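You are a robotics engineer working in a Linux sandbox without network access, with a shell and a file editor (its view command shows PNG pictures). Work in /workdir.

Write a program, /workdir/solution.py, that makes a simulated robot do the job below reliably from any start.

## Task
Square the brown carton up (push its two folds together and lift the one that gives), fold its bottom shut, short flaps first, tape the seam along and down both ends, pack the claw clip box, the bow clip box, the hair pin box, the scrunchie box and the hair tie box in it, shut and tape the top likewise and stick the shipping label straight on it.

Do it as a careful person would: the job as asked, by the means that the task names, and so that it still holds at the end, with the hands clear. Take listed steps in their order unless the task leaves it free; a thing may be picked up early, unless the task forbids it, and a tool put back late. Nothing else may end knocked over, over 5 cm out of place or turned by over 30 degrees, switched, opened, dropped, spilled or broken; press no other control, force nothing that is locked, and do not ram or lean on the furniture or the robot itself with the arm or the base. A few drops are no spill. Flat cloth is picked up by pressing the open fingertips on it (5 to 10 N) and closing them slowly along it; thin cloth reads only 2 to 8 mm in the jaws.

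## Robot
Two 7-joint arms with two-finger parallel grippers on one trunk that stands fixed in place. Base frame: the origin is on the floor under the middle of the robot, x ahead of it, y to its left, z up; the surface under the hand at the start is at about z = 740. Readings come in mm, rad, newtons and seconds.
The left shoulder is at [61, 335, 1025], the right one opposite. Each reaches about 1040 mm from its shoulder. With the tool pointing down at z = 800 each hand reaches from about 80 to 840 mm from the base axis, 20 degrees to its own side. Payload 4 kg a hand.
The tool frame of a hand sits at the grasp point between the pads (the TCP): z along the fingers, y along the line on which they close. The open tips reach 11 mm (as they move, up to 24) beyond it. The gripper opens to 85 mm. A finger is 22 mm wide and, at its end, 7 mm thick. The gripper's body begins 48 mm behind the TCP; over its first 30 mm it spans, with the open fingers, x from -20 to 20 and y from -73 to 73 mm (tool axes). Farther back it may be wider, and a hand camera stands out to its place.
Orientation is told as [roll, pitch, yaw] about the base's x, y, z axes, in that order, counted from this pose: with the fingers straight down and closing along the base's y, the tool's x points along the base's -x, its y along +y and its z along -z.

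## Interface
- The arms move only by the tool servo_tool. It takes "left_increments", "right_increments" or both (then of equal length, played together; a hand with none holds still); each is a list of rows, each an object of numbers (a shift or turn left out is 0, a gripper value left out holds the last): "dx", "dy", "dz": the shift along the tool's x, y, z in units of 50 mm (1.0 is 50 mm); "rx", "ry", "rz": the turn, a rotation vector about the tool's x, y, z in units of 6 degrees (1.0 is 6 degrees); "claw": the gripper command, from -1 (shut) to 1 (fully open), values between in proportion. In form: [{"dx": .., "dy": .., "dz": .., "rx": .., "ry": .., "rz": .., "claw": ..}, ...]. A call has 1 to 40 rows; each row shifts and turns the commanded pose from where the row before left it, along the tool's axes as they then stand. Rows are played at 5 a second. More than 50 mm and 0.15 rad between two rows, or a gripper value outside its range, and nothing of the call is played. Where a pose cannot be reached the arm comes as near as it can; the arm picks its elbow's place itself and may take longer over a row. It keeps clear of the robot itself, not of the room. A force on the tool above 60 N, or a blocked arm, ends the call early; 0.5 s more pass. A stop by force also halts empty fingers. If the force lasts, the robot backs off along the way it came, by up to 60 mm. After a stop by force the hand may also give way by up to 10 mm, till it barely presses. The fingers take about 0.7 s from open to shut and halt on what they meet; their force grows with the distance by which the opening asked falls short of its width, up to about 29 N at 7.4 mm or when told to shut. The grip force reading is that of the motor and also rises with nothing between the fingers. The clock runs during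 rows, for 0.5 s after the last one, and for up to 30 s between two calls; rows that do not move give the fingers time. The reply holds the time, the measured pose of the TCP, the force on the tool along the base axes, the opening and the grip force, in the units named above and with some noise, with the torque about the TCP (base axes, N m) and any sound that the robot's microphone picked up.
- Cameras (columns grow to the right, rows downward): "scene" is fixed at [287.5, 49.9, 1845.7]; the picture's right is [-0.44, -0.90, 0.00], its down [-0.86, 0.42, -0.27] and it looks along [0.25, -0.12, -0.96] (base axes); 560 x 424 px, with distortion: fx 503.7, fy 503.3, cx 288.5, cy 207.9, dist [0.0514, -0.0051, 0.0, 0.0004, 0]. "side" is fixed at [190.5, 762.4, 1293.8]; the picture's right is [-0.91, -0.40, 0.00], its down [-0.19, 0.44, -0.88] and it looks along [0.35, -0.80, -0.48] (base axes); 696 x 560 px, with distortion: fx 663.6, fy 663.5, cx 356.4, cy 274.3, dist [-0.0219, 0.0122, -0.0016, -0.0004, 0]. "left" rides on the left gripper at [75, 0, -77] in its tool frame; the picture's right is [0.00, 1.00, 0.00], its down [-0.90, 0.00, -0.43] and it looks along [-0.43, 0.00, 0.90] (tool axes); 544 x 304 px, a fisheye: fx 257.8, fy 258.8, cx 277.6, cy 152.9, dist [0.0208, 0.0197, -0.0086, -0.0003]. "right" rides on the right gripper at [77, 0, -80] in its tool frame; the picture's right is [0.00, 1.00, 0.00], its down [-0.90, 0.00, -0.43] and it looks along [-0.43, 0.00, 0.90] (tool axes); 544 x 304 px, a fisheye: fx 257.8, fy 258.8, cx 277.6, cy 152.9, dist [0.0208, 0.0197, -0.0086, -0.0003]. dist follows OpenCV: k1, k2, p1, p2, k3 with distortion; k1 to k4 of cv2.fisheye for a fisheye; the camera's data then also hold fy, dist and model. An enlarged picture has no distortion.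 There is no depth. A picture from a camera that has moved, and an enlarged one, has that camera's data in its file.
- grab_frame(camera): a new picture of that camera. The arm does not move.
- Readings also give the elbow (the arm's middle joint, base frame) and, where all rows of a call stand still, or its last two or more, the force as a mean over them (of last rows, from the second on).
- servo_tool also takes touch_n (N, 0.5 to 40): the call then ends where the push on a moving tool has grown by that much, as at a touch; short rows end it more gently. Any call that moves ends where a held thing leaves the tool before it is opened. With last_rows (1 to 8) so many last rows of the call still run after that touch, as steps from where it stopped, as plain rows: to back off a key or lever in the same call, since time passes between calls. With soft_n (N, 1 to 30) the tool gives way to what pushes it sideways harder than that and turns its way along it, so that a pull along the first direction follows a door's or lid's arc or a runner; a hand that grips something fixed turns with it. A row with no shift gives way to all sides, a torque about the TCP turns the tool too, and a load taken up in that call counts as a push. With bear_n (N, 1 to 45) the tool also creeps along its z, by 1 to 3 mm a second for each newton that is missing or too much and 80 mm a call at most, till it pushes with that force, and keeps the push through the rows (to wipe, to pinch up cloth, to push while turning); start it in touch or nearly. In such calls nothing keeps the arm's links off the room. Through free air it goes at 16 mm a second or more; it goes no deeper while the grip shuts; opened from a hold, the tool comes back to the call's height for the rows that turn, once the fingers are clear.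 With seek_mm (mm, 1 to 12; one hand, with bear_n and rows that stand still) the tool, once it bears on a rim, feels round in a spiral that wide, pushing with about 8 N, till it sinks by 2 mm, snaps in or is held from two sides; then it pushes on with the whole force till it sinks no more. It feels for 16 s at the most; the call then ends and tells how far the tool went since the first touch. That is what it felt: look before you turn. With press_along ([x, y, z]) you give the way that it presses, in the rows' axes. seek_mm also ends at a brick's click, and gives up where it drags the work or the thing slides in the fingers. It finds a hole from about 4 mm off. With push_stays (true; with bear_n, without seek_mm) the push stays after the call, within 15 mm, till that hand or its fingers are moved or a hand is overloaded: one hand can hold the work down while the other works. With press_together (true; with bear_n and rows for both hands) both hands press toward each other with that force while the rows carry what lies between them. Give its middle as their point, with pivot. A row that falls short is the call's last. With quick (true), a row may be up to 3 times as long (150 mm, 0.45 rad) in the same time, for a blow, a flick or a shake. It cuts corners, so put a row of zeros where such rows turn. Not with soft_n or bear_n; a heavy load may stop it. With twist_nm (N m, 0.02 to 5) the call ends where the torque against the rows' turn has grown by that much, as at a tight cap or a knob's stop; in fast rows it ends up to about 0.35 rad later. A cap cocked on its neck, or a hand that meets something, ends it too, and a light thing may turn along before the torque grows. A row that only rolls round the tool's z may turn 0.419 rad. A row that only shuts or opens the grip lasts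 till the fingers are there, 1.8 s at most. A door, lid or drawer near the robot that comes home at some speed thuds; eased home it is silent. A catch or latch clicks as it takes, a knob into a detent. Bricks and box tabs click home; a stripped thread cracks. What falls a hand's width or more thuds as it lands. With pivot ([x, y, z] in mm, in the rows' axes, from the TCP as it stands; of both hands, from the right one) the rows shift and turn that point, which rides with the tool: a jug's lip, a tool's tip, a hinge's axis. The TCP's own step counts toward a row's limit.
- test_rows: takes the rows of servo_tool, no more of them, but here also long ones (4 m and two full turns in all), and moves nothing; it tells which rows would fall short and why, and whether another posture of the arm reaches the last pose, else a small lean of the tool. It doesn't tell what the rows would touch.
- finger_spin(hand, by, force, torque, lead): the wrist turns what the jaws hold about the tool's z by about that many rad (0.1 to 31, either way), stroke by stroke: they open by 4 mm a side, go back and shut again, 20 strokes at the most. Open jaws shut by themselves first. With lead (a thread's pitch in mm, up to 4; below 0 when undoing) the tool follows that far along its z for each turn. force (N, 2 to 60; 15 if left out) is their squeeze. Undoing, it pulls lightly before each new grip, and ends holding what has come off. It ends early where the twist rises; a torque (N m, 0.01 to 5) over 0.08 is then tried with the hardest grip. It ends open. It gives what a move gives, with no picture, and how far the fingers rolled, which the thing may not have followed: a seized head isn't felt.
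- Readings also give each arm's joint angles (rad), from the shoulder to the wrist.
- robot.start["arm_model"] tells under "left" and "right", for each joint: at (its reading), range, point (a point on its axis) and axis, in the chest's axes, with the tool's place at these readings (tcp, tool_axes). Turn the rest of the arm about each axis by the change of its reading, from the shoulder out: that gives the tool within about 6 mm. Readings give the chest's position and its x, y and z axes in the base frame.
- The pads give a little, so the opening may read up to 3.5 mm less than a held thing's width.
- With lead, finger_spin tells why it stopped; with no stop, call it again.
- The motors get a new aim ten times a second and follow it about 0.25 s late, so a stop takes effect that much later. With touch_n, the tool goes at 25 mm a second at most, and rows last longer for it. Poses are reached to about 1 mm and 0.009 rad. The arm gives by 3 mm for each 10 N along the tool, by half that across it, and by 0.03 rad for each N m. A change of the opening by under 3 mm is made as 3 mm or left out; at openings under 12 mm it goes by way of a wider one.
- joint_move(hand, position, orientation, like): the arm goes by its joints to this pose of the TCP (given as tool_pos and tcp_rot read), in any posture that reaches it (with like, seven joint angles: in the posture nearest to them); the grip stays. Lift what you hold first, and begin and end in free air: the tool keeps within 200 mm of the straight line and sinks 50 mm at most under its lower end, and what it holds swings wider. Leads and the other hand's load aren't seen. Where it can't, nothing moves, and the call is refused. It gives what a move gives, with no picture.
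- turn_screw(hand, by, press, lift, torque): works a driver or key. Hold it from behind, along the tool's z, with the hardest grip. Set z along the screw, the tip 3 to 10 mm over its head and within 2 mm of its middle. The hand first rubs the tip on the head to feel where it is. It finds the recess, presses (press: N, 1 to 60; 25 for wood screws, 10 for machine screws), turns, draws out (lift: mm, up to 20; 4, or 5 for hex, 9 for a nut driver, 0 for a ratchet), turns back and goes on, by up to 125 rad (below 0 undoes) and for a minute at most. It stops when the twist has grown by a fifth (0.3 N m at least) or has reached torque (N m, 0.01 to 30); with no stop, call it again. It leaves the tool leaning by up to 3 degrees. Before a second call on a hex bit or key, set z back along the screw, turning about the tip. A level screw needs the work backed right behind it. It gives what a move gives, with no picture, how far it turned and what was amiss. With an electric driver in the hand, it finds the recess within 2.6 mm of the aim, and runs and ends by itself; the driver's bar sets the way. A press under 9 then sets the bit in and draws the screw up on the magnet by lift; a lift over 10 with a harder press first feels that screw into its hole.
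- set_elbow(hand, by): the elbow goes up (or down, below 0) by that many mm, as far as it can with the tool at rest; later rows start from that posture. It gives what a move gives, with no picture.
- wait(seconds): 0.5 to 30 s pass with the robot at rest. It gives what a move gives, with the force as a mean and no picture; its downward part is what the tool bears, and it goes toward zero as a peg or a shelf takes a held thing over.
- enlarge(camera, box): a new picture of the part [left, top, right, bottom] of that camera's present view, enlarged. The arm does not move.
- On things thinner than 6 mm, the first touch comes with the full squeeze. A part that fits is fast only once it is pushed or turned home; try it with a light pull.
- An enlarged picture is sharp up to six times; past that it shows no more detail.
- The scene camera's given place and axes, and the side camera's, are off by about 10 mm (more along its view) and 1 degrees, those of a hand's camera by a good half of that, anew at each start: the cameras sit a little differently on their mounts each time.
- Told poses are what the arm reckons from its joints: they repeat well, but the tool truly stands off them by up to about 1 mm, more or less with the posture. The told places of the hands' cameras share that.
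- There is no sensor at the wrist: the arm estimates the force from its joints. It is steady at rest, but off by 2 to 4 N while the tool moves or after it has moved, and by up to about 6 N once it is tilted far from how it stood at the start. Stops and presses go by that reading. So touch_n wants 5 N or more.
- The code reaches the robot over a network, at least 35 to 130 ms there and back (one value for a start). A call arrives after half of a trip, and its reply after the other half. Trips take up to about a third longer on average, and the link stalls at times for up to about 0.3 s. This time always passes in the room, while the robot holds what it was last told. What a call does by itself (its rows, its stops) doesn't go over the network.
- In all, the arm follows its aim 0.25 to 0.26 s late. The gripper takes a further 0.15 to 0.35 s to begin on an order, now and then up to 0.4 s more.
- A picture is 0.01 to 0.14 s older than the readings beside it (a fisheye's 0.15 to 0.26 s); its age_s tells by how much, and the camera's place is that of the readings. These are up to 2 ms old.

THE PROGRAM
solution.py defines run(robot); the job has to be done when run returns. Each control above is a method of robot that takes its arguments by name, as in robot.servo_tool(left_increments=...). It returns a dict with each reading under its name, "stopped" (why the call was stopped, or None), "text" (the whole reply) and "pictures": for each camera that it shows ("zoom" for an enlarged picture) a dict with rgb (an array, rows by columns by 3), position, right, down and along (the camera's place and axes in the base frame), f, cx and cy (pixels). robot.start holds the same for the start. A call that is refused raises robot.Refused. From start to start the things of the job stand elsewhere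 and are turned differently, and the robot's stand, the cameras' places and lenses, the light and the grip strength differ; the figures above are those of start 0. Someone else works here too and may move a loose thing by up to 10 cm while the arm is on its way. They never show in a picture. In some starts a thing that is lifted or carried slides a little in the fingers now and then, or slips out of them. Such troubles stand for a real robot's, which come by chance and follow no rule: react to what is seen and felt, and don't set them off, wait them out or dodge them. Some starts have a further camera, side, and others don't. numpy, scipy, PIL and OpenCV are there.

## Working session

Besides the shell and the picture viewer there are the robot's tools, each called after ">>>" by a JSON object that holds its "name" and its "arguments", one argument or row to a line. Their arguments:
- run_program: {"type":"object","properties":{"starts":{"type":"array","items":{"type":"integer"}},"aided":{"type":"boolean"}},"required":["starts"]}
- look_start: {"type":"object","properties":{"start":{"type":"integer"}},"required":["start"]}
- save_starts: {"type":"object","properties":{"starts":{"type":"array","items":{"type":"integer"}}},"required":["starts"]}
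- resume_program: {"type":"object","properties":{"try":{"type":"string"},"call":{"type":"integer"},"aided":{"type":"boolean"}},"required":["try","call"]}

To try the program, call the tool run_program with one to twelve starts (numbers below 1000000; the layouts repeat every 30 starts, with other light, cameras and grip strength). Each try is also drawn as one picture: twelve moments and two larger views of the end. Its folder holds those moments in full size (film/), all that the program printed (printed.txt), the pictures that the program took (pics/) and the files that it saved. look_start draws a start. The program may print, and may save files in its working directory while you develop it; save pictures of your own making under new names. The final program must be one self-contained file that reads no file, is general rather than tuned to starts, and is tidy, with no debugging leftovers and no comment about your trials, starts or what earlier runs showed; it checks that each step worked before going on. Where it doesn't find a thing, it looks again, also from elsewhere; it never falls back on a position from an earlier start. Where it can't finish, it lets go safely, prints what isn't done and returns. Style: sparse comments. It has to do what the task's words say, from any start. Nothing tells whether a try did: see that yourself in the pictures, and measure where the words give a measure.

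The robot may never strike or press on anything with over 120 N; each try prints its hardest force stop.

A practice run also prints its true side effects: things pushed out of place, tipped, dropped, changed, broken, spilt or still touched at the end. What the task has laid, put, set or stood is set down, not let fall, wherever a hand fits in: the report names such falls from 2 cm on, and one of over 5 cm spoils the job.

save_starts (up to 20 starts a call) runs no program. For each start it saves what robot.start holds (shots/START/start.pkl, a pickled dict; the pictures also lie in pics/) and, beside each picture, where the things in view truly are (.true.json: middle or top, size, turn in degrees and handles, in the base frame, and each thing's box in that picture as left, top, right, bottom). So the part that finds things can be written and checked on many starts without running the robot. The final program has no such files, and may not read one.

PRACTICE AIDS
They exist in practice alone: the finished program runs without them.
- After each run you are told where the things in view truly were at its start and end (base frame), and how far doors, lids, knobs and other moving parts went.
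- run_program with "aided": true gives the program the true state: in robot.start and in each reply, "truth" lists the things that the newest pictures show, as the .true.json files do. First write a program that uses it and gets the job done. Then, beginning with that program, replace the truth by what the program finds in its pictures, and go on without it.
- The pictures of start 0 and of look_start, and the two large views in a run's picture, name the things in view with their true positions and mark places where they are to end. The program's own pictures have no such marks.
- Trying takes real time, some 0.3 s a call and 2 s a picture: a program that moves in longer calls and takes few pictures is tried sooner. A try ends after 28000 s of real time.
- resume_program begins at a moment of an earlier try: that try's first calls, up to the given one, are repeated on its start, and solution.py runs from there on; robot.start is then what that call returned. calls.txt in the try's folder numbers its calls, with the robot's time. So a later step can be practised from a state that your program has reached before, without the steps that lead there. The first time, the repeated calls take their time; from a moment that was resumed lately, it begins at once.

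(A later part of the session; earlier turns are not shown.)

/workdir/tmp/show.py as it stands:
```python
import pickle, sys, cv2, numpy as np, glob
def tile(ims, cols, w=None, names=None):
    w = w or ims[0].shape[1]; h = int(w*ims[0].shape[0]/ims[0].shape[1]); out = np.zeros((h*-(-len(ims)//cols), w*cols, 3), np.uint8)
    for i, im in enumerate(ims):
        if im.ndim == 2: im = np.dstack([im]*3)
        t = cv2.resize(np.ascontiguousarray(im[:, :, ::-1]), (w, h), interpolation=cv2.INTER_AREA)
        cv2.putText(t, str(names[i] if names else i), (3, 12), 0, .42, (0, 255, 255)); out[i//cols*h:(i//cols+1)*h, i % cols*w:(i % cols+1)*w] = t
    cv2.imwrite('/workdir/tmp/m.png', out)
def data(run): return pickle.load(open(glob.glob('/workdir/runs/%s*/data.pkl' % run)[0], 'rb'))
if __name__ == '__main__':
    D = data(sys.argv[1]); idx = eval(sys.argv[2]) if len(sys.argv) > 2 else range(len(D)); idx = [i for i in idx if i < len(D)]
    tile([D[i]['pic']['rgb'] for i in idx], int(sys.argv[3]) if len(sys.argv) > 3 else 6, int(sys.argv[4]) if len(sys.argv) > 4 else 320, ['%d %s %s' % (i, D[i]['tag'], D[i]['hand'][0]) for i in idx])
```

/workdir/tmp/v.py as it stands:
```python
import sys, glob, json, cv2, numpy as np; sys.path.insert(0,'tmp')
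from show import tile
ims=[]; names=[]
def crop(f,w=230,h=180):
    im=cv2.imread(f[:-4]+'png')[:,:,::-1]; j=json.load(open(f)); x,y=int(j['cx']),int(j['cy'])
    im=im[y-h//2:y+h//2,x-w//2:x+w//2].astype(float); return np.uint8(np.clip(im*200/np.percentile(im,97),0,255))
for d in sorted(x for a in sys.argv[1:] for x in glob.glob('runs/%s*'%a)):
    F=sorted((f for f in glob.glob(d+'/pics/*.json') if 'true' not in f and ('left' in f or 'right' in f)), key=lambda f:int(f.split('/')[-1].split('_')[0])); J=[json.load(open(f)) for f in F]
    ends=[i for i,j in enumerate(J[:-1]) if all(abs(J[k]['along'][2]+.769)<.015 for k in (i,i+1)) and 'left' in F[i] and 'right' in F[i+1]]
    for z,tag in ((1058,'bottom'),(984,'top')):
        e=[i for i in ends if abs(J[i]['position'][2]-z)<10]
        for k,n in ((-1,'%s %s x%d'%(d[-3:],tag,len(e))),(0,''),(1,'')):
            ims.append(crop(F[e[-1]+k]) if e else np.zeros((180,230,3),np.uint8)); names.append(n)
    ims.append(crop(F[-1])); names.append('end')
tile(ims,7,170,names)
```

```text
truly, at the start (base frame, mm): brown carton middle [616.0, 81.0, 742.0], turned -127.0 degrees; claw clip box middle [463.0, -416.0, 761.0], turned 88.0 degrees; brown carton inside top [584.0, 105.0, 818.0], turned -127.0 degrees; bow clip box middle [471.0, -319.0, 757.0], turned 83.0 degrees; hair pin box middle [530.0, -424.0, 754.0], turned 84.0 degrees; scrunchie box middle [575.0, -319.0, 761.0], turned 90.0 degrees; hair tie box middle [594.0, -426.0, 758.0], turned 87.0 degrees; shipping label middle [605.0, 438.0, 815.0], turned -98.0 degrees; white order tray middle [531.0, -372.0, 747.0], turned 86.0 degrees; brown carton right top flap middle [571.0, -111.0, 744.0], turned to -0.0 degrees (shut 90.0, open 0.0); brown carton back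 top flap middle [592.0, -89.0, 751.0], turned to 0.0 degrees (shut 90.0, open 0.0); brown carton back bottom flap middle [459.0, 12.0, 751.0], turned to 0.0 degrees (shut 90.0, open 0.0); brown carton right bottom flap middle [443.0, -14.0, 744.0], turned to -0.0 degrees (shut 90.0, open 0.0); brown carton right wall middle [507.0, -63.0, 744.0], turned to 2.0 degrees (shut 90.0, open 0.0); brown carton front bottom flap middle [549.0, 131.0, 742.0], turned to 0.0 degrees (shut 90.0, open 0.0); brown carton left bottom flap middle [571.0, 153.0, 748.0], turned to 0.0 degrees (shut 90.0, open 0.0)
truly, at the end (base frame, mm): brown carton middle [556.0, -84.0, 788.0], turned -136.0 degrees; claw clip box middle [521.0, -52.0, 761.0], turned 134.0 degrees; brown carton inside top [503.0, -28.0, 748.0], turned -136.0 degrees; bow clip box middle [519.0, -52.0, 790.0], turned 134.0 degrees; hair pin box middle [472.0, -3.0, 757.0], turned 43.0 degrees; scrunchie box middle [468.0, 1.0, 784.0], turned 43.0 degrees; hair tie box middle [500.0, -33.0, 817.0], turned 134.0 degrees; shipping label middle [472.0, -9.0, 835.0], turned -45.0 degrees; blue tape gun middle [547.0, 280.0, 769.0], turned 0.0 degrees; white order tray middle [531.0, -372.0, 747.0], turned 86.0 degrees; label feeder middle [638.0, 434.0, 793.0], turned -98.0 degrees; brown carton right top flap middle [450.0, -77.0, 828.0], turned to 91.4 degrees (shut 90.0, open 0.0); brown carton right wall middle [423.0, -104.0, 787.0], turned to 87.6 degrees (shut 90.0, open 0.0); brown carton back top flap middle [471.0, -5.0, 833.0], turned to 90.1 degrees (shut 90.0, open 0.0); brown carton front top flap middle [529.0, -56.0, 833.0], turned to 90.0 degrees (shut 90.0, open 0.0); brown carton left top flap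 middle [551.0, 16.0, 828.0], turned to 92.5 degrees (shut 90.0, open 0.0)
truly, parts that move: brown carton right top flap turns from 90 (shut) to 0 (open) degrees: -0 at the start, -0 to 150.8 on the way, 91.4 at the end; brown carton back top flap turns from 90 (shut) to 0 (open) degrees: 0 at the start, -57.7 to 90.2 on the way, 90.1 at the end; brown carton back bottom flap turns from 90 (shut) to 0 (open) degrees: 0 at the start, 0 to 90.2 on the way, 90 at the end; brown carton right bottom flap turns from 90 (shut) to 0 (open) degrees: -0 at the start, -0 to 158.5 on the way, 89.7 at the end; brown carton right wall turns from 90 (shut) to 0 (open) degrees: 2 at the start, 2 to 131.8 on the way, 87.6 at the end; brown carton front bottom flap turns from 90 (shut) to 0 (open) degrees: 0 at the start, 0 to 90.3 on the way, 90 at the end; brown carton left bottom flap turns from 90 (shut) to 0 (open) degrees: 0 at the start, 0 to 144.5 on the way, 89.7 at the end; brown carton back wall turns from 90 (shut) to 0 (open) degrees: 178 at the start, 48.2 to 178 on the way, 92.4 at the end
pack: the hair pin box is not where it was

start 501: the program ran to its end; ended at 702 s after 357 calls; force stops 0; side effects: none; picture: runs/109_start501/film.png
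truly, at the start (base frame, mm): brown carton middle [444.0, -20.0, 742.0], turned -58.0 degrees; claw clip box middle [395.0, -479.0, 761.0], turned 140.0 degrees; brown carton inside top [411.0, -42.0, 818.0], turned -58.0 degrees; bow clip box middle [324.0, -412.0, 757.0], turned 135.0 degrees; hair pin box middle [444.0, -432.0, 754.0], turned 136.0 degrees; scrunchie box middle [389.0, -331.0, 761.0], turned 142.0 degrees; hair tie box middle [485.0, -383.0, 758.0], turned 139.0 degrees; shipping label middle [451.0, 472.0, 815.0], turned -84.0 degrees; white order tray middle [404.0, -398.0, 747.0], turned 138.0 degrees; brown carton left wall middle [428.0, 5.0, 748.0], turned to 2.0 degrees (shut 90.0, open 0.0); brown carton left bottom flap middle [361.0, -38.0, 748.0], turned to 0.0 degrees (shut 90.0, open 0.0); brown carton front bottom flap middle [373.0, -65.0, 742.0], turned to 0.0 degrees (shut 90.0, open 0.0); brown carton left top flap middle [496.0, 48.0, 748.0], turned to 0.0 degrees (shut 90.0, open 0.0); brown carton front top flap middle [515.0, 25.0, 742.0], turned to 0.0 degrees (shut 90.0, open 0.0); brown carton back wall middle [525.0, -147.0, 751.0], turned to 178.0 degrees (shut 90.0, open 0.0); brown carton back bottom flap middle [454.0, -192.0, 751.0], turned to 0.0 degrees (shut 90.0, open 0.0)
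truly, at the end (base frame, mm): brown carton middle [427.0, -4.0, 861.0], turned -124.0 degrees; claw clip box middle [395.0, -479.0, 761.0], turned 140.0 degrees; brown carton inside top [490.0, -47.0, 901.0], turned -124.0 degrees; bow clip box middle [324.0, -412.0, 757.0], turned 135.0 degrees; hair pin box middle [444.0, -432.0, 754.0], turned 136.0 degrees; scrunchie box middle [389.0, -331.0, 761.0], turned 142.0 degrees; hair tie box middle [485.0, -383.0, 758.0], turned 139.0 degrees; shipping label middle [451.0, 472.0, 815.0], turned -84.0 degrees; brown carton right bottom flap middle [452.0, -106.0, 905.0], turned to 88.0 degrees (shut 90.0, open 0.0); brown carton right wall middle [430.0, -137.0, 861.0], turned to 88.6 degrees (shut 90.0, open 0.0); brown carton back bottom flap middle [528.0, -76.0, 932.0], turned to 50.1 degrees (shut 90.0, open 0.0); label feeder middle [484.0, 475.0, 793.0], turned -84.0 degrees; white order tray middle [404.0, -398.0, 747.0], turned 138.0 degrees; blue tape gun middle [274.0, 247.0, 769.0], turned 20.0 degrees; brown carton front bottom flap middle [451.0, -20.0, 932.0], turned to 48.9 degrees (shut 90.0, open 0.0); brown carton left bottom flap middle [527.0, 10.0, 899.0], turned to 96.1 degrees (shut 90.0, open 0.0)
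truly, parts that move: brown carton left wall turns from 90 (shut) to 0 (open) degrees: 2 at the start, 2 to 90.8 on the way, 88.6 at the end; brown carton left bottom flap turns from 90 (shut) to 0 (open) degrees: 0 at the start, 0 to 158.3 on the way, 96.1 at the end; brown carton front bottom flap turns from 90 (shut) to 0 (open) degrees: 0 at the start, 0 to 84.9 on the way, 48.9 at the end; brown carton left top flap turns from 90 (shut) to 0 (open) degrees: 0 at the start, 0 to 0 on the way, -0 at the end; brown carton front top flap turns from 90 (shut) to 0 (open) degrees: 0 at the start, -0.2 to 0.6 on the way, 0.4 at the end; brown carton back wall turns from 90 (shut) to 0 (open) degrees: 178 at the start, 47.7 to 178 on the way, 91.4 at the end; brown carton back bottom flap turns from 90 (shut) to 0 (open) degrees: 0 at the start, 0 to 87.1 on the way, 50.1 at the end; brown carton back top flap turns from 90 (shut) to 0 (open) degrees: 0 at the start, -0.3 to 0.7 on the way, 0.7 at the end
tape_seam: stopped in row 6 (left hand): the held thing left the tool; the commanded pose is now the measured one
tape_seam: the left arm has no clear way
tape_seam: the left arm has no clear way
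tape_seam: the left arm has no clear way
tape_seam: the left arm has no clear way
tape_seam: the left arm has no clear way
tape_seam: the left arm has no clear way
tape_seam: the left arm has no clear way
tape_seam: the left arm has no clear way
Not done: tape the bottom, stand it upright, spread the top flaps, pack the claw clip box, pack the bow clip box, pack the hair pin box, pack the scrunchie box, pack the hair tie box, fold the short top flaps, fold the long top flaps, tape the top, stick the label on, clear the hands

start 502: the program ran to its end; ended at 1826 s after 919 calls; force stops 0; side effects: none; picture: runs/109_start502/film.png
truly, at the start (base frame, mm): brown carton middle [523.0, -23.0, 742.0], turned -88.0 degrees; claw clip box middle [409.0, -443.0, 761.0], turned 86.0 degrees; brown carton inside top [483.0, -24.0, 818.0], turned -88.0 degrees; bow clip box middle [421.0, -345.0, 757.0], turned 81.0 degrees; hair pin box middle [476.0, -453.0, 754.0], turned 82.0 degrees; scrunchie box middle [525.0, -350.0, 761.0], turned 88.0 degrees; hair tie box middle [540.0, -458.0, 758.0], turned 85.0 degrees; shipping label middle [577.0, 378.0, 815.0], turned -125.0 degrees; white order tray middle [479.0, -401.0, 747.0], turned 84.0 degrees; brown carton left bottom flap middle [442.0, 5.0, 748.0], turned to 0.0 degrees (shut 90.0, open 0.0); brown carton right bottom flap middle [449.0, -205.0, 744.0], turned to -0.0 degrees (shut 90.0, open 0.0); brown carton front bottom flap middle [439.0, -25.0, 742.0], turned to 0.0 degrees (shut 90.0, open 0.0); brown carton back wall middle [528.0, -172.0, 751.0], turned to 178.0 degrees (shut 90.0, open 0.0); brown carton back bottom flap middle [444.0, -175.0, 751.0], turned to 0.0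 degrees (shut 90.0, open 0.0); brown carton left wall middle [522.0, 7.0, 748.0], turned to 2.0 degrees (shut 90.0, open 0.0); brown carton back top flap middle [611.0, -170.0, 751.0], turned to 0.0 degrees (shut 90.0, open 0.0)
truly, at the end (base frame, mm): brown carton middle [539.0, -129.0, 788.0], turned -132.0 degrees; claw clip box middle [504.0, -98.0, 761.0], turned 138.0 degrees; brown carton inside top [482.0, -77.0, 748.0], turned -132.0 degrees; bow clip box middle [503.0, -100.0, 790.0], turned 138.0 degrees; hair pin box middle [452.0, -52.0, 757.0], turned 47.0 degrees; scrunchie box middle [449.0, -50.0, 784.0], turned 138.0 degrees; hair tie box middle [483.0, -83.0, 817.0], turned 138.0 degrees; shipping label middle [449.0, -58.0, 835.0], turned -41.0 degrees; white order tray middle [479.0, -401.0, 747.0], turned 84.0 degrees; label feeder middle [605.0, 359.0, 793.0], turned -125.0 degrees; blue tape gun middle [517.0, 193.0, 769.0], turned -8.0 degrees; brown carton right top flap middle [434.0, -129.0, 827.0], turned to 92.8 degrees (shut 90.0, open 0.0); brown carton right wall middle [409.0, -158.0, 787.0], turned to 88.1 degrees (shut 90.0, open 0.0); brown carton front top flap middle [511.0, -103.0, 833.0], turned to 90.1 degrees (shut 90.0, open 0.0); brown carton back top flap middle [451.0, -54.0, 833.0], turned to 90.1 degrees (shut 90.0, open 0.0)
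truly, parts that move: brown carton left bottom flap turns from 90 (shut) to 0 (open) degrees: 0 at the start, 0 to 143.7 on the way, 89.7 at the end; brown carton right bottom flap turns from 90 (shut) to 0 (open) degrees: -0 at the start, -0 to 158.8 on the way, 89.7 at the end; brown carton front bottom flap turns from 90 (shut) to 0 (open) degrees: 0 at the start, 0 to 90.3 on the way, 90 at the end; brown carton back wall turns from 90 (shut) to 0 (open) degrees: 178 at the start, 47.6 to 178 on the way, 91.9 at the end; brown carton back bottom flap turns from 90 (shut) to 0 (open) degrees: 0 at the start, 0 to 90.3 on the way, 89.9 at the end; brown carton left wall turns from 90 (shut) to 0 (open) degrees: 2 at the start, 2 to 90.1 on the way, 88.1 at the end; brown carton back top flap turns from 90 (shut) to 0 (open) degrees: 0 at the start, -45.5 to 90.1 on the way, 90.1 at the end; brown carton left top flap turns from 90 (shut) to 0 (open) degrees: 0 at the start, 0 to 151.1 on the way, 91.5 at the end
square_up: a finger met something beside the fold
square_up: a finger met something beside the fold
square_up: a finger met something beside the fold
square_up: a finger met something beside the fold

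start 504: the program ran to its end; ended at 1663 s after 822 calls; force stops 0; side effects: none; picture: runs/109_start504/film.png
truly, at the start (base frame, mm): brown carton middle [476.0, 91.0, 742.0], turned -109.0 degrees; claw clip box middle [589.0, -376.0, 761.0], turned -166.0 degrees; brown carton inside top [438.0, 104.0, 818.0], turned -109.0 degrees; bow clip box middle [493.0, -395.0, 757.0], turned -171.0 degrees; hair pin box middle [579.0, -309.0, 754.0], turned -170.0 degrees; scrunchie box middle [465.0, -295.0, 761.0], turned -164.0 degrees; hair tie box middle [563.0, -247.0, 758.0], turned -167.0 degrees; shipping label middle [541.0, 519.0, 815.0], turned -108.0 degrees; brown carton left wall middle [486.0, 120.0, 748.0], turned to 2.0 degrees (shut 90.0, open 0.0); white order tray middle [528.0, -322.0, 747.0], turned -168.0 degrees; blue tape gun middle [538.0, 341.0, 769.0], turned -2.0 degrees; brown carton left bottom flap middle [410.0, 146.0, 748.0], turned to 0.0 degrees (shut 90.0, open 0.0); brown carton left top flap middle [561.0, 93.0, 748.0], turned to 0.0 degrees (shut 90.0, open 0.0); brown carton right top flap middle [491.0, -105.0, 744.0], turned to -0.0 degrees (shut 90.0, open 0.0); brown carton front bottom flap middle [397.0, 119.0, 742.0], turned to 0.0 degrees (shut 90.0, open 0.0); brown carton back top flap middle [505.0, -78.0, 751.0], turned to 0.0 degrees (shut 90.0, open 0.0)
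truly, at the end (base frame, mm): brown carton middle [542.0, -25.0, 787.0], turned -136.0 degrees; claw clip box middle [505.0, 6.0, 761.0], turned -46.0 degrees; brown carton inside top [489.0, 30.0, 748.0], turned -136.0 degrees; bow clip box middle [507.0, 4.0, 790.0], turned -46.0 degrees; hair pin box middle [461.0, 53.0, 757.0], turned 44.0 degrees; scrunchie box middle [456.0, 58.0, 784.0], turned -136.0 degrees; hair tie box middle [489.0, 23.0, 817.0], turned -46.0 degrees; shipping label middle [458.0, 51.0, 835.0], turned -45.0 degrees; blue tape gun middle [533.0, 342.0, 769.0], turned -2.0 degrees; white order tray middle [528.0, -317.0, 747.0], turned -168.0 degrees; brown carton back top flap middle [458.0, 54.0, 833.0], turned to 90.0 degrees (shut 90.0, open 0.0); brown carton left top flap middle [537.0, 74.0, 828.0], turned to 91.1 degrees (shut 90.0, open 0.0); label feeder middle [573.0, 509.0, 793.0], turned -108.0 degrees; brown carton back wall middle [431.0, 81.0, 787.0], turned to 92.5 degrees (shut 90.0, open 0.0); brown carton left wall middle [564.0, 102.0, 787.0], turned to 87.5 degrees (shut 90.0, open 0.0); brown carton right top flap middle [436.0, -19.0, 827.0], turned to 93.0 degrees (shut 90.0, open 0.0)
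truly, parts that move: brown carton left wall turns from 90 (shut) to 0 (open) degrees: 2 at the start, 2 to 91 on the way, 87.5 at the end; brown carton left bottom flap turns from 90 (shut) to 0 (open) degrees: 0 at the start, 0 to 150 on the way, 89.7 at the end; brown carton left top flap turns from 90 (shut) to 0 (open) degrees: 0 at the start, 0 to 150.5 on the way, 91.1 at the end; brown carton right top flap turns from 90 (shut) to 0 (open) degrees: -0 at the start, -0 to 153.4 on the way, 93 at the end; brown carton front bottom flap turns from 90 (shut) to 0 (open) degrees: 0 at the start, 0 to 90.3 on the way, 90 at the end; brown carton back top flap turns from 90 (shut) to 0 (open) degrees: 0 at the start, -53.2 to 90.1 on the way, 90 at the end; brown carton front top flap turns from 90 (shut) to 0 (open) degrees: 0 at the start, -60 to 90.1 on the way, 90 at the end; brown carton back wall turns from 90 (shut) to 0 (open) degrees: 178 at the start, 48.2 to 178 on the way, 92.5 at the end

start 505: the program ran to its end; ended at 1686 s after 836 calls; force stops 0; side effects: none; picture: runs/109_start505/film.png
truly, at the start (base frame, mm): brown carton middle [538.0, -64.0, 742.0], turned -62.0 degrees; claw clip box middle [738.0, -459.0, 761.0], turned -73.0 degrees; brown carton inside top [503.0, -82.0, 818.0], turned -62.0 degrees; bow clip box middle [761.0, -554.0, 757.0], turned -78.0 degrees; hair pin box middle [671.0, -472.0, 754.0], turned -77.0 degrees; scrunchie box middle [662.0, -586.0, 761.0], turned -71.0 degrees; hair tie box middle [610.0, -490.0, 758.0], turned -74.0 degrees; shipping label middle [575.0, 288.0, 815.0], turned -102.0 degrees; white order tray middle [687.0, -522.0, 747.0], turned -75.0 degrees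; blue tape gun middle [567.0, 136.0, 769.0], turned 0.0 degrees; brown carton left top flap middle [594.0, 0.0, 748.0], turned to 0.0 degrees (shut 90.0, open 0.0); brown carton left wall middle [524.0, -37.0, 748.0], turned to 2.0 degrees (shut 90.0, open 0.0); brown carton right bottom flap middle [552.0, -260.0, 744.0], turned to -0.0 degrees (shut 90.0, open 0.0); brown carton front top flap middle [612.0, -24.0, 742.0], turned to 0.0 degrees (shut 90.0, open 0.0); brown carton back bottom flap middle [534.0, -235.0, 751.0], turned to 0.0 degrees (shut 90.0, open 0.0); brown carton left bottom flap middle [453.0, -74.0, 748.0], turned to 0.0 degrees (shut 90.0, open 0.0)
truly, at the end (base frame, mm): brown carton middle [544.0, -192.0, 788.0], turned -120.0 degrees; bow clip box middle [504.0, -168.0, 790.0], turned -29.0 degrees; hair pin box middle [446.0, -135.0, 757.0], turned -120.0 degrees; scrunchie box middle [439.0, -134.0, 784.0], turned -30.0 degrees; hair tie box middle [481.0, -159.0, 817.0], turned -29.0 degrees; shipping label middle [438.0, -142.0, 835.0], turned -29.0 degrees; brown carton right top flap middle [442.0, -215.0, 827.0], turned to 92.8 degrees (shut 90.0, open 0.0); brown carton right wall middle [424.0, -248.0, 787.0], turned to 88.8 degrees (shut 90.0, open 0.0); brown carton front top flap middle [511.0, -173.0, 833.0], turned to 90.2 degrees (shut 90.0, open 0.0); brown carton back top flap middle [443.0, -138.0, 833.0], turned to 90.2 degrees (shut 90.0, open 0.0); label feeder middle [608.0, 281.0, 793.0], turned -102.0 degrees; blue tape gun middle [561.0, 138.0, 769.0], turned 0.0 degrees; brown carton left top flap middle [512.0, -96.0, 828.0], turned to 91.8 degrees (shut 90.0, open 0.0); brown carton back wall middle [409.0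, -119.0, 787.0], turned to 91.2 degrees (shut 90.0, open 0.0); brown carton front bottom flap middle [511.0, -173.0, 742.0], turned to 89.9 degrees (shut 90.0, open 0.0)
truly, parts that move: brown carton left top flap turns from 90 (shut) to 0 (open) degrees: 0 at the start, 0 to 151.5 on the way, 91.8 at the end; brown carton left wall turns from 90 (shut) to 0 (open) degrees: 2 at the start, 2 to 90.2 on the way, 88.8 at the end; brown carton right bottom flap turns from 90 (shut) to 0 (open) degrees: -0 at the start, -0 to 142.7 on the way, 89.7 at the end; brown carton front top flap turns from 90 (shut) to 0 (open) degrees: 0 at the start, -55.6 to 90.3 on the way, 90.2 at the end; brown carton back bottom flap turns from 90 (shut) to 0 (open) degrees: 0 at the start, 0 to 90.3 on the way, 89.9 at the end; brown carton left bottom flap turns from 90 (shut) to 0 (open) degrees: 0 at the start, 0 to 158.4 on the way, 89.7 at the end; brown carton front bottom flap turns from 90 (shut) to 0 (open) degrees: 0 at the start, 0 to 90.3 on the way, 89.9 at the end; brown carton back wall turns from 90 (shut) to 0 (open) degrees: 178 at the start, 47.2 to 178 on the way, 91.2 at the end
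stick_label: left hand out of reach, approached as far as the arm can: row 2 (row 2: the arm would meet the other arm; short by 20.0 mm and 0.0 rad)

start 508: the program ran to its end; ended at 1792 s after 890 calls; force stops 0; side effects: none; picture: runs/109_start508/film.png
truly, at the start (base frame, mm): brown carton middle [463.0, 78.0, 742.0], turned -111.0 degrees; claw clip box middle [361.0, -255.0, 761.0], turned 10.0 degrees; brown carton inside top [426.0, 92.0, 818.0], turned -111.0 degrees; bow clip box middle [458.0, -243.0, 757.0], turned 5.0 degrees; hair pin box middle [366.0, -323.0, 754.0], turned 6.0 degrees; scrunchie box middle [478.0, -346.0, 761.0], turned 12.0 degrees; hair tie box middle [377.0, -386.0, 758.0], turned 9.0 degrees; shipping label middle [487.0, 503.0, 815.0], turned -102.0 degrees; brown carton left top flap middle [548.0, 78.0, 748.0], turned to 0.0 degrees (shut 90.0, open 0.0); brown carton left wall middle [473.0, 106.0, 748.0], turned to 2.0 degrees (shut 90.0, open 0.0); brown carton front top flap middle [541.0, 48.0, 742.0], turned to 0.0 degrees (shut 90.0, open 0.0); brown carton left bottom flap middle [399.0, 134.0, 748.0], turned to 0.0 degrees (shut 90.0, open 0.0); brown carton front bottom flap middle [384.0, 108.0, 742.0], turned to 0.0 degrees (shut 90.0, open 0.0); blue tape gun middle [458.0, 332.0, 769.0], turned 1.0 degrees; carton leaflet middle [790.0, 109.0, 873.0], turned -80.0 degrees; brown carton back top flap middle [488.0, -92.0, 751.0], turned to 0.0 degrees (shut 90.0, open 0.0)
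truly, at the end (base frame, mm): brown carton middle [546.0, -47.0, 788.0], turned -133.0 degrees; claw clip box middle [506.0, -15.0, 761.0], turned 137.0 degrees; brown carton inside top [490.0, 5.0, 748.0], turned -133.0 degrees; bow clip box middle [508.0, -16.0, 790.0], turned 137.0 degrees; hair pin box middle [457.0, 31.0, 757.0], turned 47.0 degrees; scrunchie box middle [455.0, 34.0, 784.0], turned 47.0 degrees; hair tie box middle [489.0, 1.0, 817.0], turned 137.0 degrees; shipping label middle [457.0, 26.0, 835.0], turned -42.0 degrees; blue tape gun middle [456.0, 333.0, 769.0], turned 2.0 degrees; white order tray middle [418.0, -314.0, 747.0], turned 8.0 degrees; label feeder middle [520.0, 496.0, 793.0], turned -102.0 degrees; brown carton right top flap middle [440.0, -46.0, 828.0], turned to 92.0 degrees (shut 90.0, open 0.0); brown carton left top flap middle [535.0, 52.0, 828.0], turned to 91.6 degrees (shut 90.0, open 0.0); brown carton right wall middle [415.0, -75.0, 787.0], turned to 87.8 degrees (shut 90.0, open 0.0); brown carton back top flap middle [457.0, 27.0, 833.0], turned to 90.2 degrees (shut 90.0, open 0.0); brown carton front top flap middle [518.0, -21.0, 833.0], turned to 90.2 degrees (shut 90.0, open 0.0)
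truly, parts that move: brown carton left top flap turns from 90 (shut) to 0 (open) degrees: 0 at the start, 0 to 151.3 on the way, 91.6 at the end; brown carton left wall turns from 90 (shut) to 0 (open) degrees: 2 at the start, 2 to 90.3 on the way, 87.8 at the end; brown carton front top flap turns from 90 (shut) to 0 (open) degrees: 0 at the start, -59.6 to 90.4 on the way, 90.2 at the end; brown carton left bottom flap turns from 90 (shut) to 0 (open) degrees: 0 at the start, 0 to 148.9 on the way, 89.7 at the end; brown carton front bottom flap turns from 90 (shut) to 0 (open) degrees: 0 at the start, 0 to 90.3 on the way, 89.9 at the end; brown carton back top flap turns from 90 (shut) to 0 (open) degrees: 0 at the start, -48.1 to 90.4 on the way, 90.2 at the end; brown carton back wall turns from 90 (shut) to 0 (open) degrees: 178 at the start, 47.3 to 178 on the way, 92.2 at the end; brown carton back bottom flap turns from 90 (shut) to 0 (open) degrees: 0 at the start, 0 to 90.3 on the way, 89.9 at the end
tape_seam: stopped in row 4 (left hand): the held thing left the tool; the commanded pose is now the measured one
```

```bash
cd /workdir && python3 tmp/v.py 109 && tail -40 runs/109_start501/calls.txt | cut -c1-220; ls runs/109_start501 runs/109_start501/pics | tail -40
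```

```text
318 630.8 s wait
319 631.8 s servo_tool
320 635.1 s servo_tool
321 636.1 s servo_tool
322 639.1 s servo_tool
323 640.1 s wait
324 640.2 s grab_frame
325 641.5 s servo_tool
326 644.3 s servo_tool
327 645.5 s wait
328 645.6 s grab_frame
329 647.7 s servo_tool
330 652.2 s wait
331 653.3 s servo_tool
332 656.5 s servo_tool
333 657.6 s servo_tool
334 660.5 s servo_tool
335 661.6 s wait
336 661.6 s grab_frame
337 663.0 s servo_tool
338 665.8 s servo_tool
339 666.8 s wait
340 666.9 s grab_frame
341 669.2 s servo_tool
342 674.5 s wait
343 675.6 s servo_tool
344 678.9 s servo_tool
345 679.9 s servo_tool
346 682.7 s servo_tool
347 683.8 s wait
348 683.9 s grab_frame
349 685.3 s servo_tool
350 688.1 s servo_tool
351 689.2 s wait
352 689.2 s grab_frame
353 691.6 s servo_tool
354 696.3 s wait
355 697.4 s servo_tool
356 700.6 s servo_tool
357 701.7 s servo_tool
281_left.json
281_left.png
285_left.json
285_left.png
291_left.json
291_left.png
304_left.json
304_left.png
308_left.json
308_left.png
311_left.json
311_left.png
319_left.json
319_left.png
324_left.json
324_left.png
332_left.json
332_left.png
336_left.json
336_left.png
345_left.json
345_left.png
349_left.json
349_left.png
358_left.json
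358_left.png
362_left.json
362_left.png
370_left.json
370_left.png
374_left.json
374_left.png
383_left.json
383_left.png
387_left.json
387_left.png
395_left.json
395_left.png
400_left.json
400_left.png
```

View /workdir/tmp/m.png

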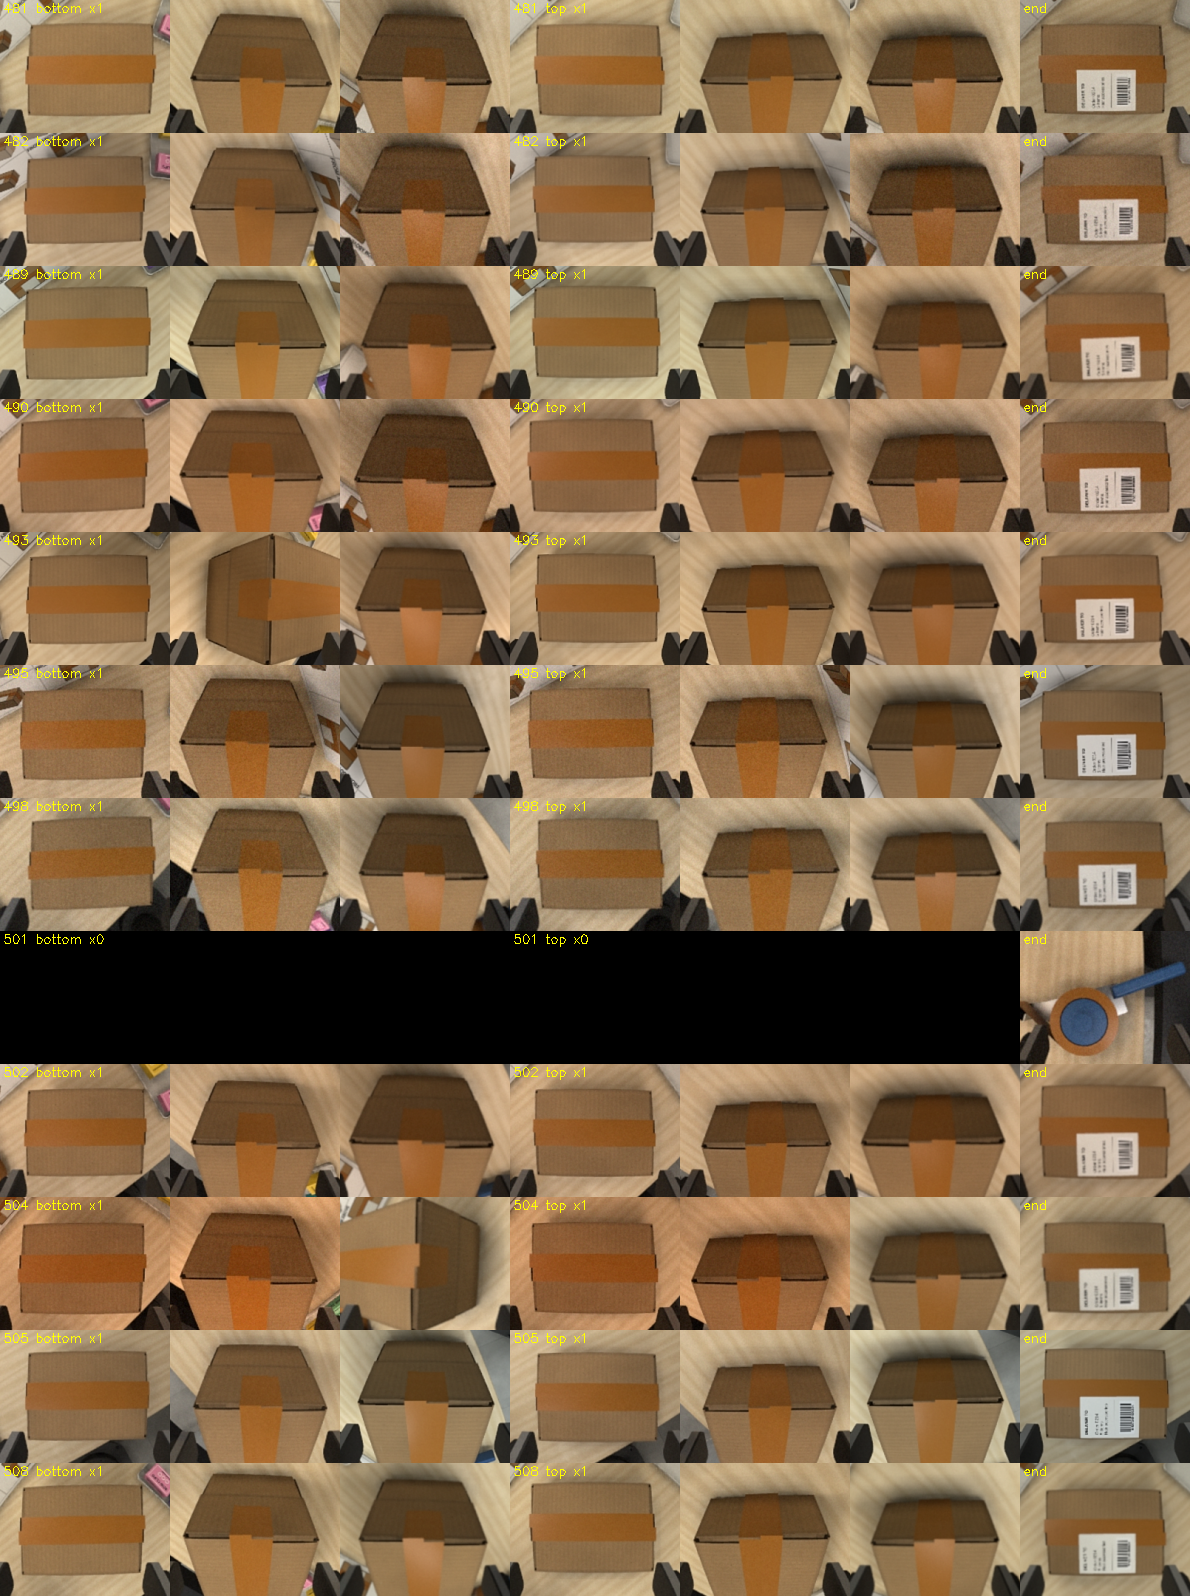

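View /workdir/runs/109_start501/film.png

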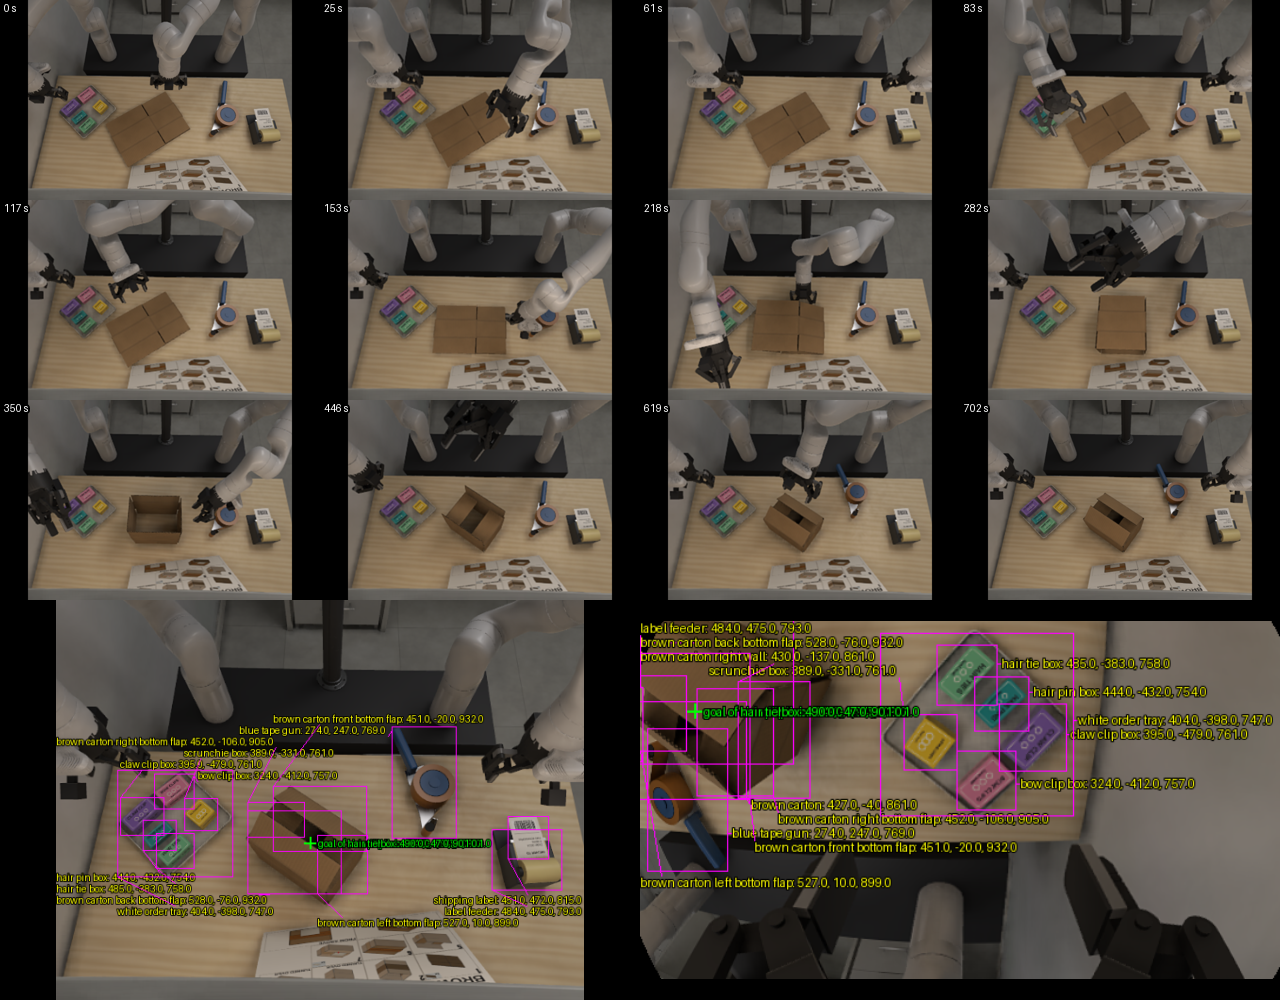

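```bash
cd /workdir && cat runs/109_start501/printed.txt | head -30; sed -n 240,290p runs/109_start501/calls.txt | tr '\n' ';'; ls runs/109_start501/pics/*.png | tail -32 | head -14; grep -n "def \|^class " solution.py | sed -n 1,400p | awk -F'def ' '{print $1 $2}' | cut -c1-60 | tr '\n' ' '
```

```text
tape_seam: stopped in row 6 (left hand): the held thing left the tool; the commanded pose is now the measured one
tape_seam: the left arm has no clear way
tape_seam: the left arm has no clear way
tape_seam: the left arm has no clear way
tape_seam: the left arm has no clear way
tape_seam: the left arm has no clear way
tape_seam: the left arm has no clear way
tape_seam: the left arm has no clear way
tape_seam: the left arm has no clear way
Not done: tape the bottom, stand it upright, spread the top flaps, pack the claw clip box, pack the bow clip box, pack the hair pin box, pack the scrunchie box, pack the hair tie box, fold the short top flaps, fold the long top flaps, tape the top, stick the label on, clear the hands
240 486.6 s grab_frame;241 488.0 s servo_tool;242 491.2 s servo_tool;243 492.3 s wait;244 492.3 s grab_frame;245 494.9 s servo_tool;246 498.2 s servo_tool;247 499.1 s servo_tool;248 500.2 s wait;249 500.2 s grab_frame;250 502.9 s servo_tool;251 505.3 s servo_tool;252 511.2 s servo_tool;253 513.2 s servo_tool;254 515.0 s servo_tool;255 516.6 s wait;256 518.2 s servo_tool;257 520.1 s servo_tool;258 521.1 s servo_tool;259 524.1 s servo_tool;260 525.1 s wait;261 525.2 s grab_frame;262 526.7 s servo_tool;263 529.9 s servo_tool;264 531.0 s wait;265 531.0 s grab_frame;266 533.2 s servo_tool;267 534.2 s wait;268 534.3 s grab_frame;269 537.1 s servo_tool;270 542.1 s wait;271 543.2 s servo_tool;272 545.5 s servo_tool;273 546.6 s servo_tool;274 549.6 s servo_tool;275 550.6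 s wait;276 550.7 s grab_frame;277 552.2 s servo_tool;278 555.3 s servo_tool;279 556.4 s wait;280 556.4 s grab_frame;281 558.9 s servo_tool;282 564.6 s wait;283 565.7 s servo_tool;284 569.0 s servo_tool;285 570.1 s servo_tool;286 573.0 s servo_tool;287 574.1 s wait;288 574.1 s grab_frame;289 575.7 s servo_tool;290 578.6 s servo_tool;runs/109_start501/pics/204_left.png
runs/109_start501/pics/207_left.png
runs/109_start501/pics/218_left.png
runs/109_start501/pics/220_right.png
runs/109_start501/pics/234_left.png
runs/109_start501/pics/241_left.png
runs/109_start501/pics/243_right.png
runs/109_start501/pics/253_left.png
runs/109_start501/pics/256_left.png
runs/109_start501/pics/266_left.png
runs/109_start501/pics/268_right.png
runs/109_start501/pics/278_left.png
runs/109_start501/pics/281_left.png
runs/109_start501/pics/285_left.png
22:class Failed(Exception): 26:class NoWay(Failed): 32:V(*a): 36:norm(v): 40:unit(v): 44:level(v): 48:heading(deg): 52:bearing(v): 56:across(v): 60:wrap(deg, period=360): 64:at_height(p, z): 68:turn(axis, deg): 72:placed(points, places, yaws): 78:rotvec(R): 82:frame(z, x): 88:first_good(options, score, good=30): 98:balls_at(poses, balls): 102:tip_reach(gap): 106:at_tip(tip, R, gap=0.): 110:shift(pose, d): 114:steps_between(a, b, step, angle): 118:line(a, b, n): 123:dense(start, ways, step=40., angle=8.): 136:class Arm: 142:    __init__(self, start, hand): 155:    forward(self, Q): 167:    motion(self, Q): 172:    solve(self, Q, pose, rounds): 183:    comfort(self, Q): 188:    elbow(self, joints): 191:    hand(self): 194:    balls(self, Q): 203:class Room: 206:    __init__(self): 211:    set_corner(self, edge, wall): 215:    put(self, name, middle, yaw, size): 218:    drop(self, thing): 221:    distance(self, P, skip=()): 232:class Bot: 235:    __init__(self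, robot): 243:    call(self, name, **args): 256:    pose(self, h): 259:    joints(self, h): 262:    force(self, h): 265:    gap(self, h): 268:    lag(self, h): 272:    wait(self, seconds): 275:    rows(self, h, path, gap): 285:    rows_off_wall(self, path, least=90): 295:    mind_wall(self, path): 303:    free_elbow(self): 311:    play(self, paths, gaps, **options): 340:    go(self, h, *poses, step=40., angle=8., gap=None, ** 343:    both(self, *pairs, step=40., angle=8., **options): 347:    nudge(self, h, d, **options): 350:    grip(self, h, gap): 354:    kept_free(self, balls): 362:    clearance(self, h, Q, touch, alone): 381:    hand_room(self, poses): 386:    follow(self, h, Q, start, route, touch=None, alone=F 394:    sweep(self, h, joints, route, balls=None): 403:    postures(self, h, route, touch, alone): 410:    ease(self, h, route, touch=('carton',), alone=True): 414:    directly(self, h, route, touch=('carton',), alone=Fa 419:    choose(self, h, routes, touch=('carton',)): 424:    ladder(self, h, pose): 433:    stage(self, h, route, gap=None, touch=('carton',), a 448:    true_up(self, h): 455:    change_posture(self, h, route, touch, alone): 468:    swing(self, h, goals): 489:    stage_both(self, pairs, gap): 500:    ease_both(self, pairs): 503:    resting_place(self, h): 506:    park(self, h, gap=None): 512:    jump(self, h, posture): 538:lean(n, r, deg): 544:touching(point, normal, R, gap=0.): 549:on_flap(hinge, inward, angle, R, out=55): 555:viewpoint(target, along, distance, up): 561:lifted(poses, height): 570:beside_fold(u, side, outward): 574:sliding(places, yaws, reach, side): 580:at_folds(fold, u, stance, angle, press, height=0.): 596:at_right_wall(fold, u, angle, stance): 601:turning(start, end, h, tilt, slope, side): 608:    pose(k, half, raised=0.):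 617:    over(k): 626:at_short_flaps(place, t, top, angle): 631:at_long_flaps(place, t, top, angle, slope, aside=0.): 636:in_long_flaps(place, t, top, angle): 641:on_seam(place, t, top, along, aside): 645:beside_seam(place, t, top): 650:gun_grip(slant, reach=181., depth=3.): 658:gun_balls(grip): 664:holding(origin, axes, grip): 668:held(pose, grip): 673:off_its_edge(gun, home, side, about): 684:off_its_back(gun, home, side, about): 687:    pose(where, rise, x, slant=0., lift=0.): 699:hanging(t, tilt): 712:taping(place, t, top, grip, *stretches): 716:before_taping(place, t, top, grip): 720:toppling(box, size, spot, way, side): 731:label_pinch(side): 737:peeling(middle, axes, side): 744:label_place(place, t): 748:laying(place, t, pinch): 756:dabs(middle, t, *spots): 772:block(x, y, z): 776:cuboid(size): 780:drum(x, y, radius, z): 784:ramp(x, width): 788:class View: 791:    __init__(self, picture, pose, gap): 801:    unbend(self, pixels): 808:    mounted(self, error): 812:    settle(self, error, wood, margin=3): 825:    within(self, low, high): 832:    outside(self, parts, rays): 843:    share(self, *colours): 851:    pixels(self, P): 857:    sample(self, image, P): 861:wood_tint(views): 870:chart(views, z, *colours): 879:patches(mask): 889:largest(views, z, *colours): 896:fit(views, layers, model, guess, spread, warp=None): 907:    outside(x, all_rays): 911:    near_outlines(x, width): 921:    misfit(x, rays, seen, width): 947:carton_parts(place, yaw, roll, shear, flaps): 963:fit_carton(views, place, axis, roll, shear, flaps): 969:search_carton(views, place, axis, rolls, shear, flaps): 982:fit_mount(views): 985:    remounted(x, view, parts): 994:fit_body(views, layers, parts, pose, spread=ON_TABLE, ax 997:    moved(x): 1001:    model(x): 1009:fit_box(views, name, pose, spread=ON_TABLE):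 1013:fit_label(views, pose, axes=np.eye(3)): 1023:fit_gun(views, pose, ground=('wood',), **freedom): 1032:best_fit(fits, enough=.92): 1043:search_box(views, name, floor_at): 1051:search_gun(views): 1063:search_label(views): 1069:table_corners(views): 1077:find_tray(views): 1085:find_leaflet(views): 1094:stands_out(view, spots, aside): 1097:    colour(steps): 1105:class Eyes(Bot): 1108:    __init__(self, robot): 1116:    top(self): 1119:    view(self, h): 1126:    look(self, h, target, along, distance, ups): 1133:    find(self, name, h, search, target, distance, ups,  1149:    confirm(self, name, place, fitted, within=11): 1157:    calibrate(self, h): 1160:        look(target, tilt, distance, up): 1164:        settle(error, margin): 1185:    survey(self): 1210:    note_leaflet(self, edge, axes): 1216:    note_carton(self): 1222:    see_carton(self, h='left'): 1223:        search(views): 1238:    confirm_carton(self, *hands, within=11): 1242:    seam_is_taped(self): 1254:    note_gun(self, roller, axes): 1260:    note_grip(self): 1263:    see_gun(self): 1264:        middle(pose): 1271:    see_grip(self): 1283:    floor_at(self, spot): 1287:    see_box(self, name): 1293:    confirm_box(self, name, box): 1298:    is_packed(self, name): 1304:    note_label(self, middle, axes): 1308:    see_label(self): 1313:    see_pinch(self, pinch): 1324:    see_laid_label(self): 1331:class Job(Eyes): 1334:    __init__(self, robot): 1339:    attempt(self, step, *args): 1350:    let_go(self): 1370:    withdraw(self, h): 1380:    make_room(self): 1389:        room(points, shifts, yaws): 1392:        room_at_folds(shifts, yaws): 1411:    slide_carton(self, place, yaw): 1416:        cost(way): 1431:    push_folds(self): 1434:        opening(stance, slide): 1441:        route(i, stance): 1444: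        both_at(*how): 1447:        span(): 1475:    set_creases(self): 1480:        pressing(aside): 1484:        pushing(stance): 1513:    square_up(self): 1526:    roominess(self, h, poses, spots, yaws, skip=(), loa 1534:    work_place(self): 1554:    turn_carton(self, place, axis, roll): 1578:    turn_to(self, roll): 1588:    line_up(self): 1599:    bend_flaps(self, paths, seconds): 1602:        outline(path): 1615:    fold_short_flaps(self): 1627:    fold_long_flaps(self): 1637:    spread_long_flaps(self): 1646:    hold_seam(self): 1662:    note_empty_hand(self): 1665:    tape_route(self, grip): 1669:    right_gun(self, gun): 1685:    take_gun(self): 1695:        route(slant): 1699:        ease(bend): 1725:    withdraw_gun(self): 1733:    put_gun_back(self): 1744:    return_gun(self): 1754:    run_tape(self): 1757:        poses(*stretches): 1789:    tape_seam(self): 1803:    grip_box(self, name, span): 1808:    free_spot(self): 1814:    lay_flat(self, name): 1833:    pack(self, name, aside, floor, lengthwise=False): 1849:        route(x): 1882:    put_box_back(self): 1894:    take_label(self): 1899:        ease(side, yaw): 1919:    lay_label(self): 1948:    check_label(self): 1956:    stick_label(self): 1971:    steps(self): 1987:    work(self): 1997:run(robot): 
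```

```bash
cd /workdir && sed -n '/def find_gun\|def locate_gun/,/def spread_top\|def stand_upright/p' src/job.py | head -330
```

```text
(no output)
```

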